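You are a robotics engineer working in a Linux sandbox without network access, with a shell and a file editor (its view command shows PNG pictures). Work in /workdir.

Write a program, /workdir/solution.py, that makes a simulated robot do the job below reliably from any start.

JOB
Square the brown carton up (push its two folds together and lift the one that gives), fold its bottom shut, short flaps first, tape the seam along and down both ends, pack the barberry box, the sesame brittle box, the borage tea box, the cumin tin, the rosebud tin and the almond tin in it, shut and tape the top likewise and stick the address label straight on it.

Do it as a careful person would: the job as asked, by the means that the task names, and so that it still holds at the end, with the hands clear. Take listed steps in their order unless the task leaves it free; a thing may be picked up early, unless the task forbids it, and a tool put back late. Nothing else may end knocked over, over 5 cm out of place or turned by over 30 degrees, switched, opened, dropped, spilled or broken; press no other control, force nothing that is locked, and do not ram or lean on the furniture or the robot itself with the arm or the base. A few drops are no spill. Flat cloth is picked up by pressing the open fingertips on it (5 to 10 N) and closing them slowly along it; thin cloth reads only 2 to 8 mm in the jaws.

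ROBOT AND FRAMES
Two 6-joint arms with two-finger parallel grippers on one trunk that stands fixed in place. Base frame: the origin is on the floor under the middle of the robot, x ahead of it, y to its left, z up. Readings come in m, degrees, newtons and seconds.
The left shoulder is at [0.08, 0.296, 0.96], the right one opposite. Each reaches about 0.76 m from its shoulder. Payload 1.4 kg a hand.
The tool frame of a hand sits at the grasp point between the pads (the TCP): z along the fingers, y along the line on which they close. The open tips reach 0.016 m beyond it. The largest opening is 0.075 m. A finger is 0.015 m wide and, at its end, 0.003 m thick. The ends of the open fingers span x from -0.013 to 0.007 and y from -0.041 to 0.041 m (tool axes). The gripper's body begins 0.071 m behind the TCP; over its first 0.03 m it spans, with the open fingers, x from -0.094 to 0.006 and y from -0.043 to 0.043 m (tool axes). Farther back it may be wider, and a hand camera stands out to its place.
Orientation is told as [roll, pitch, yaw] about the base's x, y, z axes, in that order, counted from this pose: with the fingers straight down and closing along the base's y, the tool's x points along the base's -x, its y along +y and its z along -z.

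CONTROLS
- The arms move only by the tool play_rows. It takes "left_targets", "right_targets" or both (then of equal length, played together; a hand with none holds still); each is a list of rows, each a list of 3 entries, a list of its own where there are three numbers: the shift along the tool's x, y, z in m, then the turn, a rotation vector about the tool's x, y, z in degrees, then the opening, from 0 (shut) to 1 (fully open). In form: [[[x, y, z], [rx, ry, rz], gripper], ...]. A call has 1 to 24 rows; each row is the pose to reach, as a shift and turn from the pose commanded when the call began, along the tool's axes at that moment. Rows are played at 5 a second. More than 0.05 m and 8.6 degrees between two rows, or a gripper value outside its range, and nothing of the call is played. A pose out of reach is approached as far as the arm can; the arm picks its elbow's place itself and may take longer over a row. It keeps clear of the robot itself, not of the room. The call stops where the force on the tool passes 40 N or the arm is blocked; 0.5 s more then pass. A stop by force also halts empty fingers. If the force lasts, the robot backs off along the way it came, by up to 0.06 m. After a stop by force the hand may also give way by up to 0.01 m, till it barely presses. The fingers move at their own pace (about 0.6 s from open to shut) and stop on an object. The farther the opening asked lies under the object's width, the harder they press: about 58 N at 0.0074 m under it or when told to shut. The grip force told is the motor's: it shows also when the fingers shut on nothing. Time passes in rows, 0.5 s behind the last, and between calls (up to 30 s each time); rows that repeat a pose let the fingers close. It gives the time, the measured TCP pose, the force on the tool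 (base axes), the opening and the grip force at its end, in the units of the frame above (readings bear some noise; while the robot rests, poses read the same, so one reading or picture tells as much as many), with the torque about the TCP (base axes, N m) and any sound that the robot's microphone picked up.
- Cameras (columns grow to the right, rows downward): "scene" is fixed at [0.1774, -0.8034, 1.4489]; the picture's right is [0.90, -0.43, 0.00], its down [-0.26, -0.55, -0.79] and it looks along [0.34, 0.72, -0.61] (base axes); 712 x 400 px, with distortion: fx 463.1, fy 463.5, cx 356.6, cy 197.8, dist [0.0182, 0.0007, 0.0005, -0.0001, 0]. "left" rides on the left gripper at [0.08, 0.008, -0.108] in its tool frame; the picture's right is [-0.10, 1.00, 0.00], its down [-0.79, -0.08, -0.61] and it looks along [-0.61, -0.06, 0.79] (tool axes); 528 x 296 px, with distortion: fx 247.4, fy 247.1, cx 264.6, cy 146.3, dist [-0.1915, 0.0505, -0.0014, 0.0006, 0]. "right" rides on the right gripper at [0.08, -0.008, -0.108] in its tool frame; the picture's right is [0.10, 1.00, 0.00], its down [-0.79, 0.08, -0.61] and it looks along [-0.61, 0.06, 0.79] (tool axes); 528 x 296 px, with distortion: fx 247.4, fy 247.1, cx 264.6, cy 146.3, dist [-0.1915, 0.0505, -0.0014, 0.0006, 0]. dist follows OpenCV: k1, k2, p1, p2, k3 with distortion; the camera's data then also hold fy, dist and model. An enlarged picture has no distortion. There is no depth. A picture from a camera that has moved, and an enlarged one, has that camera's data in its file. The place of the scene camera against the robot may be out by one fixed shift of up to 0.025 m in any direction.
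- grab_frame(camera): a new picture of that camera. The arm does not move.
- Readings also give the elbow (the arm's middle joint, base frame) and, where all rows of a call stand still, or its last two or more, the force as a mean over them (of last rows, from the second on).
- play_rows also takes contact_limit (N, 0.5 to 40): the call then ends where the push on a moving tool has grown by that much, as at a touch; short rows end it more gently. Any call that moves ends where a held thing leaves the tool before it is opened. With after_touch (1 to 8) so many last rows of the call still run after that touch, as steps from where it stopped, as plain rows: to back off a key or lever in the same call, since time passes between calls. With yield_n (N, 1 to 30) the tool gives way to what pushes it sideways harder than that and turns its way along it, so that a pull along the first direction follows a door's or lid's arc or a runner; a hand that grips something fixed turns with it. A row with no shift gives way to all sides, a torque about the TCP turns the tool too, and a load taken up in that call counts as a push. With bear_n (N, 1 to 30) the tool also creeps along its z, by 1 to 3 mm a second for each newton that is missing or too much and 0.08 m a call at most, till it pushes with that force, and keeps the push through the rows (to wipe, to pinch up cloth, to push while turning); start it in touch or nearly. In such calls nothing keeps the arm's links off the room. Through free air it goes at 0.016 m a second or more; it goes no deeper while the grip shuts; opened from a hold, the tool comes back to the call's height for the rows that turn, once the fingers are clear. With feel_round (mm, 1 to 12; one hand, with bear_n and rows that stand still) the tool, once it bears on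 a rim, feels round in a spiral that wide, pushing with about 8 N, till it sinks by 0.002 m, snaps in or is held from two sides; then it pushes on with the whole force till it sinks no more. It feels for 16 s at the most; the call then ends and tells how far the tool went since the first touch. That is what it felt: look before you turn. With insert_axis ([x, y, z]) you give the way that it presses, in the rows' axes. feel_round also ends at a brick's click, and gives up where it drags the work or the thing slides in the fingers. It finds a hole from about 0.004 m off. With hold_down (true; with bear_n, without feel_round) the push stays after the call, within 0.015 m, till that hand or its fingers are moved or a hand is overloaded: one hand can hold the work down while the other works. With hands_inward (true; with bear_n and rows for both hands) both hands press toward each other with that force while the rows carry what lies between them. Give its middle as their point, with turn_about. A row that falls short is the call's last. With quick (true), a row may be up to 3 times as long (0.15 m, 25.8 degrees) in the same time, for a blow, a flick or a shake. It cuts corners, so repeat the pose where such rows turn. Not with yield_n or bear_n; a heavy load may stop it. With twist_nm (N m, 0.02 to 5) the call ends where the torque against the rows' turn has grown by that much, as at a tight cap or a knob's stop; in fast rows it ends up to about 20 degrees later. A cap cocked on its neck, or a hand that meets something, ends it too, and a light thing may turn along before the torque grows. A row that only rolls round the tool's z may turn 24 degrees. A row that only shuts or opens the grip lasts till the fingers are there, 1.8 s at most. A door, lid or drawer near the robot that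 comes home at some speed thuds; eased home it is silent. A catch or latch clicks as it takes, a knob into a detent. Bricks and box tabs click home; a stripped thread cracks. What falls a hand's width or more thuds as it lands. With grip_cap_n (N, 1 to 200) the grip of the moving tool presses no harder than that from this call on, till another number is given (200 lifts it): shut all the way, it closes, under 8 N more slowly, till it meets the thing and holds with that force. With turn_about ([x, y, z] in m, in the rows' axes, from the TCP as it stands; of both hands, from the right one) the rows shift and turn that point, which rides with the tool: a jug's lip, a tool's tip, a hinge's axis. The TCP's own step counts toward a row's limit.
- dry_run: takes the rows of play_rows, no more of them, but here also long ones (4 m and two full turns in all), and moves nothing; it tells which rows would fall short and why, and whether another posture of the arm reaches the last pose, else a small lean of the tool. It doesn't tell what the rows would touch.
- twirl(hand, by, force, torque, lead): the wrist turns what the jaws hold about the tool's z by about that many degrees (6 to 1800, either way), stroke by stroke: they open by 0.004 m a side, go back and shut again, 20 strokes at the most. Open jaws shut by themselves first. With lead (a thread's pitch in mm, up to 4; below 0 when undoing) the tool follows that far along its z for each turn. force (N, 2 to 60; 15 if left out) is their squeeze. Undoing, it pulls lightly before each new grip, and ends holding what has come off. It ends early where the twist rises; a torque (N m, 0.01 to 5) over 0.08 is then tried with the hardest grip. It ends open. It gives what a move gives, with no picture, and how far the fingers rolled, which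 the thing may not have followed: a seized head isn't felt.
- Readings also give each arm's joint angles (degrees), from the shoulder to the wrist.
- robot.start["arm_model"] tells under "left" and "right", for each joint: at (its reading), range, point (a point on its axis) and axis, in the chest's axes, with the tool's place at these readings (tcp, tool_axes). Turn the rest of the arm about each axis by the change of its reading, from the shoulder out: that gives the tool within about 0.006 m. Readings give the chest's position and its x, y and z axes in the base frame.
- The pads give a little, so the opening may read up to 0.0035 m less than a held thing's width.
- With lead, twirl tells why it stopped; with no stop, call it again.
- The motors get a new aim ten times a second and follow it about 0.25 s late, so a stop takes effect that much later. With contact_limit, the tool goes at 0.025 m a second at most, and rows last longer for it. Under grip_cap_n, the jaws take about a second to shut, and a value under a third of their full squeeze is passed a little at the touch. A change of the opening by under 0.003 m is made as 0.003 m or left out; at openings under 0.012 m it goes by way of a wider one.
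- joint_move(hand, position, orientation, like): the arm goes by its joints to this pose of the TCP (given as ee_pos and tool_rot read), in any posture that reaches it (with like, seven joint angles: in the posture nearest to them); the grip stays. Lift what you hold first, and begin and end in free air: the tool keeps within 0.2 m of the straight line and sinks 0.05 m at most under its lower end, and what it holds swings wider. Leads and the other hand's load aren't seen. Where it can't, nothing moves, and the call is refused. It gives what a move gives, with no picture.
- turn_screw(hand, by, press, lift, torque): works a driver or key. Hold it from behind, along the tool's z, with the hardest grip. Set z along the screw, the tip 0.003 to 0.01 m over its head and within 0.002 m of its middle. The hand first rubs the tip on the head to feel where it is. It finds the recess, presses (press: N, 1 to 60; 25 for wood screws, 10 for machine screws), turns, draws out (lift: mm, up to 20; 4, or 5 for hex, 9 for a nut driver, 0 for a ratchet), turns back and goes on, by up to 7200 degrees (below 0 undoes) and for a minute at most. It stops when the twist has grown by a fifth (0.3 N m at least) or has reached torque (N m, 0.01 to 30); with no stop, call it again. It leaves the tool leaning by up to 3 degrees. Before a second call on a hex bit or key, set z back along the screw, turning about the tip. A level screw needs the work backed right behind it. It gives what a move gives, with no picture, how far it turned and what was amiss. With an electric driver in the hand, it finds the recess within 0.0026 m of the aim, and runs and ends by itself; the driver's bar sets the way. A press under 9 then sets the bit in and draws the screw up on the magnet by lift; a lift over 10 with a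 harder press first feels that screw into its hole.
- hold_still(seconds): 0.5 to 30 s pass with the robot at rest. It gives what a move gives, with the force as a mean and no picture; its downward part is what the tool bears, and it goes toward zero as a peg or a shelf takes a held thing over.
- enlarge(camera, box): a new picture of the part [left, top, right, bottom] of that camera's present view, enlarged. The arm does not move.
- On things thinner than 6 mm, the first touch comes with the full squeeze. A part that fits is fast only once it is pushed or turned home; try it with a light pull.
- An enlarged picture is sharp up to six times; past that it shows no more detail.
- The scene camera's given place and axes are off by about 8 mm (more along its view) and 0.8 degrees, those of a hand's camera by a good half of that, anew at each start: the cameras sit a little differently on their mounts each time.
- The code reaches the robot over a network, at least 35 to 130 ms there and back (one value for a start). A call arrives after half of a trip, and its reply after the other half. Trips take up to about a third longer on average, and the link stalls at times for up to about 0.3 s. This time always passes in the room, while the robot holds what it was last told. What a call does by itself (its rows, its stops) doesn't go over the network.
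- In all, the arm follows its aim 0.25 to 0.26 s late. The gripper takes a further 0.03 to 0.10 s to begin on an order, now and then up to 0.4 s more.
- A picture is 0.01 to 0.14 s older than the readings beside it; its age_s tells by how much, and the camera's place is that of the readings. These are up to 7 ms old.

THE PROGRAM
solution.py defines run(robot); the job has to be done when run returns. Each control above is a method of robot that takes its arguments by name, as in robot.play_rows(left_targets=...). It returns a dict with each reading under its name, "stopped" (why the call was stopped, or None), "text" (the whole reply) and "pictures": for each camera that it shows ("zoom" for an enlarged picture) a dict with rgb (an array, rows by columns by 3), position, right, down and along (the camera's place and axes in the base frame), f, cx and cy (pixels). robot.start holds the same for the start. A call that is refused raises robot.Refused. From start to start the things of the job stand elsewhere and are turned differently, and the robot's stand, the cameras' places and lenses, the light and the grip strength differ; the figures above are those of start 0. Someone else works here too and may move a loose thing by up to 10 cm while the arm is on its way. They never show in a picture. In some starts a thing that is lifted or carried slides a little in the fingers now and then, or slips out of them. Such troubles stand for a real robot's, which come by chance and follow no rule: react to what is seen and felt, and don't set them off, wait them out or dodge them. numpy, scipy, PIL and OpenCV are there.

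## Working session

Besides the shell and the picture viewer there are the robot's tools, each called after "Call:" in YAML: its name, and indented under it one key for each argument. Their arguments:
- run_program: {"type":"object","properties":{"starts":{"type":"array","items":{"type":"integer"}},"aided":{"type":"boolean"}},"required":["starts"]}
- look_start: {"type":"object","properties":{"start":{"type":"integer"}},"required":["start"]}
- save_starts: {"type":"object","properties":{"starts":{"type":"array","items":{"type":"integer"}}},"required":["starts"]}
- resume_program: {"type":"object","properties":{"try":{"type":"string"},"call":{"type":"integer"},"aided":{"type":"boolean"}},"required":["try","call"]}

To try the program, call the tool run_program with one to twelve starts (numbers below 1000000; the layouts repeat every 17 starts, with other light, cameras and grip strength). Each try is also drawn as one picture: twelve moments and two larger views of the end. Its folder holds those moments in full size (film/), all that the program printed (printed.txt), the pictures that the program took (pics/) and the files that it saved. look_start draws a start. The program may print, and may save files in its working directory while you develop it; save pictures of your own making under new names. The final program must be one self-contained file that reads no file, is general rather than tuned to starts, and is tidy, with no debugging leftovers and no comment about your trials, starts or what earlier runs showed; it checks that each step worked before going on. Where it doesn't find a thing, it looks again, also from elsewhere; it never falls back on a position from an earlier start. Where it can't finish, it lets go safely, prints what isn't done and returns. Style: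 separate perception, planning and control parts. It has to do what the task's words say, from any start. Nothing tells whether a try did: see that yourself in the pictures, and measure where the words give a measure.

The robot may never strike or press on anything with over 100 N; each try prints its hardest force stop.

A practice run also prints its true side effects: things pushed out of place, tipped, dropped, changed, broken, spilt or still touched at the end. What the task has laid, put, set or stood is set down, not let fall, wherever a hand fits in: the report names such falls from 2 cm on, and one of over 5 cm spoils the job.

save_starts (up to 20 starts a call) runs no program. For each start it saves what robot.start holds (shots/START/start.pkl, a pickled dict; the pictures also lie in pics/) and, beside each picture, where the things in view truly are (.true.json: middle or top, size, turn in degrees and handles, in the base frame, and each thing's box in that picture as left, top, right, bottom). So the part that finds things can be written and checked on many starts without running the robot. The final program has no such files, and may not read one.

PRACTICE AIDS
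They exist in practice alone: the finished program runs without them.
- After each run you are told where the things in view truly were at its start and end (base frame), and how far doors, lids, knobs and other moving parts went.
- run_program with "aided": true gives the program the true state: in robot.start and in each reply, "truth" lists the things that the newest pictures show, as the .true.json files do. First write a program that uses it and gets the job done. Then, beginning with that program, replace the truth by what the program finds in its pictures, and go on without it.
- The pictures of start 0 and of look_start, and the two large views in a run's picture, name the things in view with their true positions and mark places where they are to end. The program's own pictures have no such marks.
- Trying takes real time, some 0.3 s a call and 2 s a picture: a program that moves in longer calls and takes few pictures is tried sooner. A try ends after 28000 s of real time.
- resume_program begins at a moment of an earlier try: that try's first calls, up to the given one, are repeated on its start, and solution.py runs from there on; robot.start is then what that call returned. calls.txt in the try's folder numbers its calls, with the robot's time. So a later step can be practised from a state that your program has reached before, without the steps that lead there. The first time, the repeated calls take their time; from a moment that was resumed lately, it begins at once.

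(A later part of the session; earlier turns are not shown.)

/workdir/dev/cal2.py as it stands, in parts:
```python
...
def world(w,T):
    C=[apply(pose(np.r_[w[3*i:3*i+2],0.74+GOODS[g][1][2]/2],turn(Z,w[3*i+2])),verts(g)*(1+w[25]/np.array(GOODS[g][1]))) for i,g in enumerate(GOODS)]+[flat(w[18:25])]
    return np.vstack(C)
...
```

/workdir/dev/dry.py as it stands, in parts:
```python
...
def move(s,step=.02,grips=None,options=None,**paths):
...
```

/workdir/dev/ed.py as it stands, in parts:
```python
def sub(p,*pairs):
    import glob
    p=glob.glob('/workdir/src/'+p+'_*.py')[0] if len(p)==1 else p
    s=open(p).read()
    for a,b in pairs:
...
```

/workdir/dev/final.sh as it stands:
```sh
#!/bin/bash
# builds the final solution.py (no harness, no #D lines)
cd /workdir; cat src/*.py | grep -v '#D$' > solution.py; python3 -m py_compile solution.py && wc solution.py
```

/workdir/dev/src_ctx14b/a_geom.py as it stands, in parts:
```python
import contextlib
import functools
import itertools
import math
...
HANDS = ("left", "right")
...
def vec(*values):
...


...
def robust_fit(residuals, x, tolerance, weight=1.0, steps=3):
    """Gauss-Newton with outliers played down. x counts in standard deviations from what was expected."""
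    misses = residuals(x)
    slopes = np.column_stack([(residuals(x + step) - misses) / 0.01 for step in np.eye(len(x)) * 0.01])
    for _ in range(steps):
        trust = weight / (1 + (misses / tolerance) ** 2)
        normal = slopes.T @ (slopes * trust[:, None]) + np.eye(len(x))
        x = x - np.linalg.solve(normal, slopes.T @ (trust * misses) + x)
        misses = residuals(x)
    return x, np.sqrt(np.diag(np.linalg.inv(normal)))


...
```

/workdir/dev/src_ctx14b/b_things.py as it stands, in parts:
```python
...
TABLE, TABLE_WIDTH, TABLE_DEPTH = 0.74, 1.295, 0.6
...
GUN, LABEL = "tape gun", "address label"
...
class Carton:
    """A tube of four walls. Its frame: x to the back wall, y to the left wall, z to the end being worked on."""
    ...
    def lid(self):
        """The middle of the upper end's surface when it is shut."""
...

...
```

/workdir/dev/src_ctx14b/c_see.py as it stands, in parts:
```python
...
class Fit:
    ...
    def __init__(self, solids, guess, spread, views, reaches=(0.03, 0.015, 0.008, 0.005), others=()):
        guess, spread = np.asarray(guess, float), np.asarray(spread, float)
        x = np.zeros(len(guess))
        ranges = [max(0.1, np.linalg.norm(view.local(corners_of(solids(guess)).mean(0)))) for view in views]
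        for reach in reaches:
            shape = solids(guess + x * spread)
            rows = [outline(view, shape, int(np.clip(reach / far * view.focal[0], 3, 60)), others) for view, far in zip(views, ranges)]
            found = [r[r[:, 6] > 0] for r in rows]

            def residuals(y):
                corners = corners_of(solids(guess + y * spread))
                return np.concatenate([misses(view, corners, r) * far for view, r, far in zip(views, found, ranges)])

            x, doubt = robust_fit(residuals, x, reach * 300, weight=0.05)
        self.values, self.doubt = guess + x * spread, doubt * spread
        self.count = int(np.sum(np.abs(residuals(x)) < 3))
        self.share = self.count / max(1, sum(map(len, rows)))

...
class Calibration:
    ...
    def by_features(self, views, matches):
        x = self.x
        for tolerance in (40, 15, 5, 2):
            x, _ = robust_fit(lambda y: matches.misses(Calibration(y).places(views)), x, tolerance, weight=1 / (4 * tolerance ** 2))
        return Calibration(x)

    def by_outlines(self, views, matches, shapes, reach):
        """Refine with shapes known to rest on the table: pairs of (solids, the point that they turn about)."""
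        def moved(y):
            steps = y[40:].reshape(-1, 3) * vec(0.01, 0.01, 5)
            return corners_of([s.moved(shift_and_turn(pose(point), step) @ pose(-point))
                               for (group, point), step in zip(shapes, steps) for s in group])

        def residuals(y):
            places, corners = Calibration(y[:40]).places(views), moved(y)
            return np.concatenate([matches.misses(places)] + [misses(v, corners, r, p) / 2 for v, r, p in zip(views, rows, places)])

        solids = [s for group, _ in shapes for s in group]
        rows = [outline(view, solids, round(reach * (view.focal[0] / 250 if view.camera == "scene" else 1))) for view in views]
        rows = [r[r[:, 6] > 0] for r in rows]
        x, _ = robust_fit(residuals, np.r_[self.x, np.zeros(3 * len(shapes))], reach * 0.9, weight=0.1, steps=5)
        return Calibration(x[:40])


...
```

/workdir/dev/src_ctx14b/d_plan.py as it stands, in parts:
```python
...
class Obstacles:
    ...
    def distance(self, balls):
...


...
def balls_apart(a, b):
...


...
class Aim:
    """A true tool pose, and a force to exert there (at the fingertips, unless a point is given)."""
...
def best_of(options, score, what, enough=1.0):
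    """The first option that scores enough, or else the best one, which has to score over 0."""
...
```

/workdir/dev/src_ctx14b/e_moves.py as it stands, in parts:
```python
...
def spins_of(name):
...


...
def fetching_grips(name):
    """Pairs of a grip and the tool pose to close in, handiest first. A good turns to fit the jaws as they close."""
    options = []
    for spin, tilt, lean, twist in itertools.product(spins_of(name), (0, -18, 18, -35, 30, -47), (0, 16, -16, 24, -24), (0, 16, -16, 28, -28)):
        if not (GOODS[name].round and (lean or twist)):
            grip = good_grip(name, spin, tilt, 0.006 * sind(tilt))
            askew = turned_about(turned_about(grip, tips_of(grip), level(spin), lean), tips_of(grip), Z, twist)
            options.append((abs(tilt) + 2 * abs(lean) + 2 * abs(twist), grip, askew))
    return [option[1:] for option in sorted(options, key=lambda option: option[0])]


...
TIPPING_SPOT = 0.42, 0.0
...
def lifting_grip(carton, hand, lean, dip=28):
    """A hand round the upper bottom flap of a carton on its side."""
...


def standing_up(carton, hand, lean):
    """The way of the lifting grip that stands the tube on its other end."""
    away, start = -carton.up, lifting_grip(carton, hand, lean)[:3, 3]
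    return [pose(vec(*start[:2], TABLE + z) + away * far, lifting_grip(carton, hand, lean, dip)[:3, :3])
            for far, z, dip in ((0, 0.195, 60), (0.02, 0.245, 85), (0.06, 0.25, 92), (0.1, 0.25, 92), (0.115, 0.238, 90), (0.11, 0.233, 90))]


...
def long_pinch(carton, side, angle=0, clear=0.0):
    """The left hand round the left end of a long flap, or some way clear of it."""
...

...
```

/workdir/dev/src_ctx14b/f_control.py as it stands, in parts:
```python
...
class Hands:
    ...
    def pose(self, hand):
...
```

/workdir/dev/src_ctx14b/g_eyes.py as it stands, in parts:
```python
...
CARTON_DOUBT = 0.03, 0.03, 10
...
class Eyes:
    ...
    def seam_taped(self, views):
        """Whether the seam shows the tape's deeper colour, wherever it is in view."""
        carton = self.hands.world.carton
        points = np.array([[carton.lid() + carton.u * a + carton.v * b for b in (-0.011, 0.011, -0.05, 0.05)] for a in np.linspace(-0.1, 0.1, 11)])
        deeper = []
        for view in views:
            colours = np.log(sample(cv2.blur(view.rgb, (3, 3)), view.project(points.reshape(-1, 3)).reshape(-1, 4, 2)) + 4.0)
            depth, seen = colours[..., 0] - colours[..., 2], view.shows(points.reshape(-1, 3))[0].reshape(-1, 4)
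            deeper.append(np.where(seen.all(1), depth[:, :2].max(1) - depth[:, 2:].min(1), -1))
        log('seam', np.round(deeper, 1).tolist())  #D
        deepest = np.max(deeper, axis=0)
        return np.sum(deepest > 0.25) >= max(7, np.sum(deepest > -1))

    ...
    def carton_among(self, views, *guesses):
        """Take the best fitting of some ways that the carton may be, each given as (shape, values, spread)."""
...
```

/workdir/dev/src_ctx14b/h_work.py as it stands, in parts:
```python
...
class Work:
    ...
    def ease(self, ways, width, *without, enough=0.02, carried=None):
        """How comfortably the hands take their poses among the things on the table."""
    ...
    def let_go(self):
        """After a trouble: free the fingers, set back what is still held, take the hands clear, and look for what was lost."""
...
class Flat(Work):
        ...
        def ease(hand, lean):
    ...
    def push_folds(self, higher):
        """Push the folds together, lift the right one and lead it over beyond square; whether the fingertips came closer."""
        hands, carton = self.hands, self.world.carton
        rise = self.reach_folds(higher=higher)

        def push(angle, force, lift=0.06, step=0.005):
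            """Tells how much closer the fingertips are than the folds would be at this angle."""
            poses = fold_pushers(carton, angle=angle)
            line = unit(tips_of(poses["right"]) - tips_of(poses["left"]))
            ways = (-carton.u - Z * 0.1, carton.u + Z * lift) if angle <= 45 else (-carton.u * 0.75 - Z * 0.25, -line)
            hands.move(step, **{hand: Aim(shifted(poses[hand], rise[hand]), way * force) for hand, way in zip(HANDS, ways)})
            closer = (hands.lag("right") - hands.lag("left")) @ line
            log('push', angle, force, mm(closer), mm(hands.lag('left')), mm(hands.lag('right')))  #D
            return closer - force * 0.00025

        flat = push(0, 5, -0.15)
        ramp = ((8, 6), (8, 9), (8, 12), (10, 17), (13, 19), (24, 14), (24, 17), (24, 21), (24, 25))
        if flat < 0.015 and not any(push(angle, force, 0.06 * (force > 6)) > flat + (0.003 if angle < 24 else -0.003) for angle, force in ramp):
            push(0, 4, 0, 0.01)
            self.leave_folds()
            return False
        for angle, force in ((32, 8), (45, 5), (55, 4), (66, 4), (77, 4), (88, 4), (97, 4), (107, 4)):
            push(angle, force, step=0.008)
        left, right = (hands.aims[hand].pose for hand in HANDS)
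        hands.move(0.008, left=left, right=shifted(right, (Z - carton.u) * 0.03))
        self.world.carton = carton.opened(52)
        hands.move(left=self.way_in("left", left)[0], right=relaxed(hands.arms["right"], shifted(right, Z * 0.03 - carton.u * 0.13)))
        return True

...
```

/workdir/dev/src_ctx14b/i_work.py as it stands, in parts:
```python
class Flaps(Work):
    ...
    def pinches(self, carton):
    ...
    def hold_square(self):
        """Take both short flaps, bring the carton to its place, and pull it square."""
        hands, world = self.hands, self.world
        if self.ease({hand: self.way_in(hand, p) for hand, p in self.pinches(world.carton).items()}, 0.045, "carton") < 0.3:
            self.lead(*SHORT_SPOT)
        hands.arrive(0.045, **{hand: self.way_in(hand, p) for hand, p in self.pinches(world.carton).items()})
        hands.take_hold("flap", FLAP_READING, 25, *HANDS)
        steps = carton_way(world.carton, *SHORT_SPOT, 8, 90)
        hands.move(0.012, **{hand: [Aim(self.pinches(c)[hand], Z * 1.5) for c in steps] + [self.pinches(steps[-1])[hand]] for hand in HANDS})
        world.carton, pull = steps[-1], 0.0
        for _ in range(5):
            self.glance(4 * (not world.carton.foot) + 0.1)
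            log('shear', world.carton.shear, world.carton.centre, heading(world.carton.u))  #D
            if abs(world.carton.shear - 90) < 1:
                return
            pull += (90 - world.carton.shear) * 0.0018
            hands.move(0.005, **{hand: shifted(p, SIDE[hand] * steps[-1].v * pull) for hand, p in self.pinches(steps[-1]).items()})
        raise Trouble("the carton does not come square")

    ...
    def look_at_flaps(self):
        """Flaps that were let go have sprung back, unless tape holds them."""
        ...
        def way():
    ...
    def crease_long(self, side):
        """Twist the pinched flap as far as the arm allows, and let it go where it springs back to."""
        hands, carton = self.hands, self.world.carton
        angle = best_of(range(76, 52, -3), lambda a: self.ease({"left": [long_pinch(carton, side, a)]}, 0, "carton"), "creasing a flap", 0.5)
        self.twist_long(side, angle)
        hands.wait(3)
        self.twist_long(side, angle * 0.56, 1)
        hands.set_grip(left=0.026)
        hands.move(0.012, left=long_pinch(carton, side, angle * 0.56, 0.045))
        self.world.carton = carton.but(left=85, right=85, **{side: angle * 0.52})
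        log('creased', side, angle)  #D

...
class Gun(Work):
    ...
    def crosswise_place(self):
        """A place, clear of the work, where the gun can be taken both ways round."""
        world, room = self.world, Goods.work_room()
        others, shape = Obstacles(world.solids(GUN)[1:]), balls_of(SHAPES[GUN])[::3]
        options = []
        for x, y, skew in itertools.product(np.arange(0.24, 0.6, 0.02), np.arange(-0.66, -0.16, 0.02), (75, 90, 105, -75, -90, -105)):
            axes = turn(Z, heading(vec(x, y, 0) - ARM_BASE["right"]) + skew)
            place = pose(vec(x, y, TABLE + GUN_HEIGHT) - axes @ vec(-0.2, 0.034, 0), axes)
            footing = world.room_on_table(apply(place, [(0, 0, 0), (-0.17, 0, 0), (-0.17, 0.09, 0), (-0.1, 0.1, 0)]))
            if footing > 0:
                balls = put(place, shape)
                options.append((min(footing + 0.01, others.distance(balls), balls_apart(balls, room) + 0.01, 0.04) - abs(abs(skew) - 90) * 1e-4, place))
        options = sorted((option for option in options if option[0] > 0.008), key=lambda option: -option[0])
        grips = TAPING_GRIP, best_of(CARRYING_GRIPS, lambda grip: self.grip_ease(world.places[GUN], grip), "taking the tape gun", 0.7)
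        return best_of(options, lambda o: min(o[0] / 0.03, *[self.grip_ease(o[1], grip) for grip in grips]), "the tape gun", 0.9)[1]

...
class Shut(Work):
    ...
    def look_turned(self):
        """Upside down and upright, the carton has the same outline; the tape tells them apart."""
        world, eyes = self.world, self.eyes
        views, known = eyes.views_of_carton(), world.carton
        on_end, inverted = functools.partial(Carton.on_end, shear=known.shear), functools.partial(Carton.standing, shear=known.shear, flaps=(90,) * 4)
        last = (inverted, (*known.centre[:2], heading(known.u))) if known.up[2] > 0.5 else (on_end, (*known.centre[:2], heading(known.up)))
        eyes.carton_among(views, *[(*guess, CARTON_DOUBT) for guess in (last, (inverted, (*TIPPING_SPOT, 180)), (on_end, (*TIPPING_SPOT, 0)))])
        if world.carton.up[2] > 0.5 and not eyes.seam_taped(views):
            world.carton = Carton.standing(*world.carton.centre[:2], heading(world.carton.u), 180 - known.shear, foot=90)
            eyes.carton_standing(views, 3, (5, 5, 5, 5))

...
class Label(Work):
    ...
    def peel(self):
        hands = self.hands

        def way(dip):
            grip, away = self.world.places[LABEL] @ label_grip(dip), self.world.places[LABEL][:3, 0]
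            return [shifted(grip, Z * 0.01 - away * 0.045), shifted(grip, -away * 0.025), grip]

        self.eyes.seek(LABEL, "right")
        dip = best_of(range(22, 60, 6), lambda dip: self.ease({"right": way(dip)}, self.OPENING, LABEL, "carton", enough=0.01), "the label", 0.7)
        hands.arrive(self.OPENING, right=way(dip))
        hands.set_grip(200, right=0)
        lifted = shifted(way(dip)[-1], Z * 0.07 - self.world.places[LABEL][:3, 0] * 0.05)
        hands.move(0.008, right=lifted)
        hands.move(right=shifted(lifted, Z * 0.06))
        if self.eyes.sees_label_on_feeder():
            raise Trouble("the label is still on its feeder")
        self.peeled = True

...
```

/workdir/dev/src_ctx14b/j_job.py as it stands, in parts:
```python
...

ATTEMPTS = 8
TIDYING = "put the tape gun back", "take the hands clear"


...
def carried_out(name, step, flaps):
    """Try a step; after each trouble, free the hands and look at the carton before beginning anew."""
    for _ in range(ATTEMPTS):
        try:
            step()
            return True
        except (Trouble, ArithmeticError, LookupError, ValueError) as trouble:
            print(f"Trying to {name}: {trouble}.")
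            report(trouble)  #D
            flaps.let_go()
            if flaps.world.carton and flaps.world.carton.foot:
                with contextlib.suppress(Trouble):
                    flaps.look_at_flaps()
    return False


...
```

```bash
cd /workdir && python3 - <<'E'
exec(open('dev/ed.py').read())
sub('a',("import contextlib\nimport functools\n",'''"""Square up, shut, tape, pack and label a carton with two arms.

The parts, in order: geometry and the arms' kinematics; the things and the world model; perception (pictures to poses);
planning (poses to ways for the hands); control (ways to calls of the robot); the steps of the job, each with its check.
"""

import contextlib
import functools
'''),
("    return x, np.sqrt(np.diag(np.linalg.inv(normal)))\n","    return x\n"))
sub('c',("x, doubt = robust_fit(residuals","x = robust_fit(residuals"),
("self.values, self.doubt = guess + x * spread, doubt * spread","self.values = guess + x * spread"),
("x, _ = robust_fit(lambda","x = robust_fit(lambda"),("x, _ = robust_fit(residuals","x = robust_fit(residuals"))
sub('e',("    for spin, tilt, lean, twist in itertools.product(spins_of(name), (0, -18, 18, -35, 30, -47), (0, 16, -16, 24, -24), (0, 16, -16, 28, -28)):\n",
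"    tilts, leans, twists = (0, -18, 18, -35, 30, -47), (0, 16, -16, 24, -24), (0, 16, -16, 28, -28)\n    for spin, tilt, lean, twist in itertools.product(spins_of(name), tilts, leans, twists):\n"),
("""    return [pose(vec(*start[:2], TABLE + z) + away * far, lifting_grip(carton, hand, lean, dip)[:3, :3])
            for far, z, dip in ((0, 0.195, 60), (0.02, 0.245, 85), (0.06, 0.25, 92), (0.1, 0.25, 92), (0.115, 0.238, 90), (0.11, 0.233, 90))]
""","""    way = (0, 0.195, 60), (0.02, 0.245, 85), (0.06, 0.25, 92), (0.1, 0.25, 92), (0.115, 0.238, 90), (0.11, 0.233, 90)
    return [pose(vec(*start[:2], TABLE + z) + away * far, lifting_grip(carton, hand, lean, dip)[:3, :3]) for far, z, dip in way]
"""))
sub('g',("""        points = np.array([[carton.lid() + carton.u * a + carton.v * b for b in (-0.011, 0.011, -0.05, 0.05)] for a in np.linspace(-0.1, 0.1, 11)])
""","""        points = np.array([[carton.lid() + carton.u * a + carton.v * b for b in (-0.011, 0.011, -0.05, 0.05)]
                           for a in np.linspace(-0.1, 0.1, 11)])
"""))
sub('h',("""        if flat < 0.015 and not any(push(angle, force, 0.06 * (force > 6)) > flat + (0.003 if angle < 24 else -0.003) for angle, force in ramp):
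""","""        gives = (push(angle, force, 0.06 * (force > 6)) > flat + (0.003 if angle < 24 else -0.003) for angle, force in ramp)
        if flat < 0.015 and not any(gives):
"""))
sub('i',("""        hands.move(0.012, **{hand: [Aim(self.pinches(c)[hand], Z * 1.5) for c in steps] + [self.pinches(steps[-1])[hand]] for hand in HANDS})
""","""        hands.move(0.012, **{hand: [Aim(self.pinches(c)[hand], Z * 1.5) for c in steps] + [self.pinches(steps[-1])[hand]]
                             for hand in HANDS})
"""),
("""        angle = best_of(range(76, 52, -3), lambda a: self.ease({"left": [long_pinch(carton, side, a)]}, 0, "carton"), "creasing a flap", 0.5)
""","""        angle = best_of(range(76, 52, -3), lambda a: self.ease({"left": [long_pinch(carton, side, a)]}, 0, "carton"),
                        "creasing a flap", 0.5)
"""),
("""                options.append((min(footing + 0.01, others.distance(balls), balls_apart(balls, room) + 0.01, 0.04) - abs(abs(skew) - 90) * 1e-4, place))
""","""                free = min(footing + 0.01, others.distance(balls), balls_apart(balls, room) + 0.01, 0.04)
                options.append((free - abs(abs(skew) - 90) * 1e-4, place))
"""),
("""        on_end, inverted = functools.partial(Carton.on_end, shear=known.shear), functools.partial(Carton.standing, shear=known.shear, flaps=(90,) * 4)
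""","""        on_end = functools.partial(Carton.on_end, shear=known.shear)
        inverted = functools.partial(Carton.standing, shear=known.shear, flaps=(90,) * 4)
"""),
("""        eyes.carton_among(views, *[(*guess, CARTON_DOUBT) for guess in (last, (inverted, (*TIPPING_SPOT, 180)), (on_end, (*TIPPING_SPOT, 0)))])
""","""        guesses = last, (inverted, (*TIPPING_SPOT, 180)), (on_end, (*TIPPING_SPOT, 0))
        eyes.carton_among(views, *[(*guess, CARTON_DOUBT) for guess in guesses])
"""),
("""        dip = best_of(range(22, 60, 6), lambda dip: self.ease({"right": way(dip)}, self.OPENING, LABEL, "carton", enough=0.01), "the label", 0.7)
""","""        dip = best_of(range(22, 60, 6), lambda dip: self.ease({"right": way(dip)}, self.OPENING, LABEL, "carton", enough=0.01),
                      "the label", 0.7)
"""))
sub('j',("""ATTEMPTS = 8
""","""ATTEMPTS = 8
FAULTS = Trouble, ArithmeticError, LookupError, ValueError, cv2.error
"""),
("except (Trouble, ArithmeticError, LookupError, ValueError) as trouble:","except FAULTS as trouble:"),
("""            flaps.let_go()
            if flaps.world.carton and flaps.world.carton.foot:
                with contextlib.suppress(Trouble):
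                    flaps.look_at_flaps()
""","""            with contextlib.suppress(*FAULTS):
                flaps.let_go()
                if flaps.world.carton and flaps.world.carton.foot:
                    flaps.look_at_flaps()
"""))
E
grep -n "def let_go" -A32 src/h_work.py; grep -n "robust_fit\|\.doubt" src/*.py dev/*.py; dev/final.sh; timeout 300 python3 dev/dry.py 1 17 8 | tail -5
```

```text
72:    def let_go(self):
73-        """After a trouble: free the fingers, set back what is still held, take the hands clear, and look for what was lost."""
74-        hands, lost = self.hands, {}
75-        for hand, held in hands.held.items():
76-            if held and not hands.holds(hand, held.width):
77-                below = (hands.pose(hand) @ held.place)[:2, 3]
78-                hands.held[hand], self.world.places[held.name] = None, pose((*below, held.origin[2, 3]), held.origin[:3, :3])
79-                lost[held.name] = hand
80-        with contextlib.suppress(Trouble):
81-            hands.move(0.01, **{hand: hands.pose(hand) for hand in HANDS})
82-        for action, hand in itertools.product((self.withdraw, self.set_back, hands.park), HANDS[::-1]):
83-            with contextlib.suppress(Trouble):
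84-                action(hand)
85-        hands.start_anew()
86-        for name, hand in lost.items():
87-            with contextlib.suppress(Trouble):
88-                self.eyes.seek(name, hand)
89-
90-    def withdraw(self, hand):
91-        hands = self.hands
92-        if hands.holds(hand, FLAP_READING):
93-            hands.set_grip(**{hand: 0.026})
94-        if hands.space(hand).clearance(hands.joints(hand)) < 0.025:
95-            hands.move(0.012, **{hand: self.way_in(hand, hands.pose(hand))[1::-1]})
96-
97-    def set_back(self, hand):
98-        if self.hands.held[hand]:
99-            self.put(hand, self.hands.held[hand].origin)
100-
101-
102-class Goods(Work):
103-    """The boxes and tins."""
104-
src/a_geom.py:143:def robust_fit(residuals, x, tolerance, weight=1.0, steps=3):
src/c_see.py:193:            x = robust_fit(residuals, x, reach * 300, weight=0.05)
src/c_see.py:410:            x = robust_fit(lambda y: matches.misses(Calibration(y).places(views)), x, tolerance, weight=1 / (4 * tolerance ** 2))
src/c_see.py:427:        x = robust_fit(residuals, np.r_[self.x, np.zeros(3 * len(shapes))], reach * 0.9, weight=0.1, steps=5)
  2837  16193 137699 solution.py
8 83s calls 516   4: close:356>tape:330 arms 9   4 took 27   12: close:356>tape:330 arms 9   12 took 23
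```

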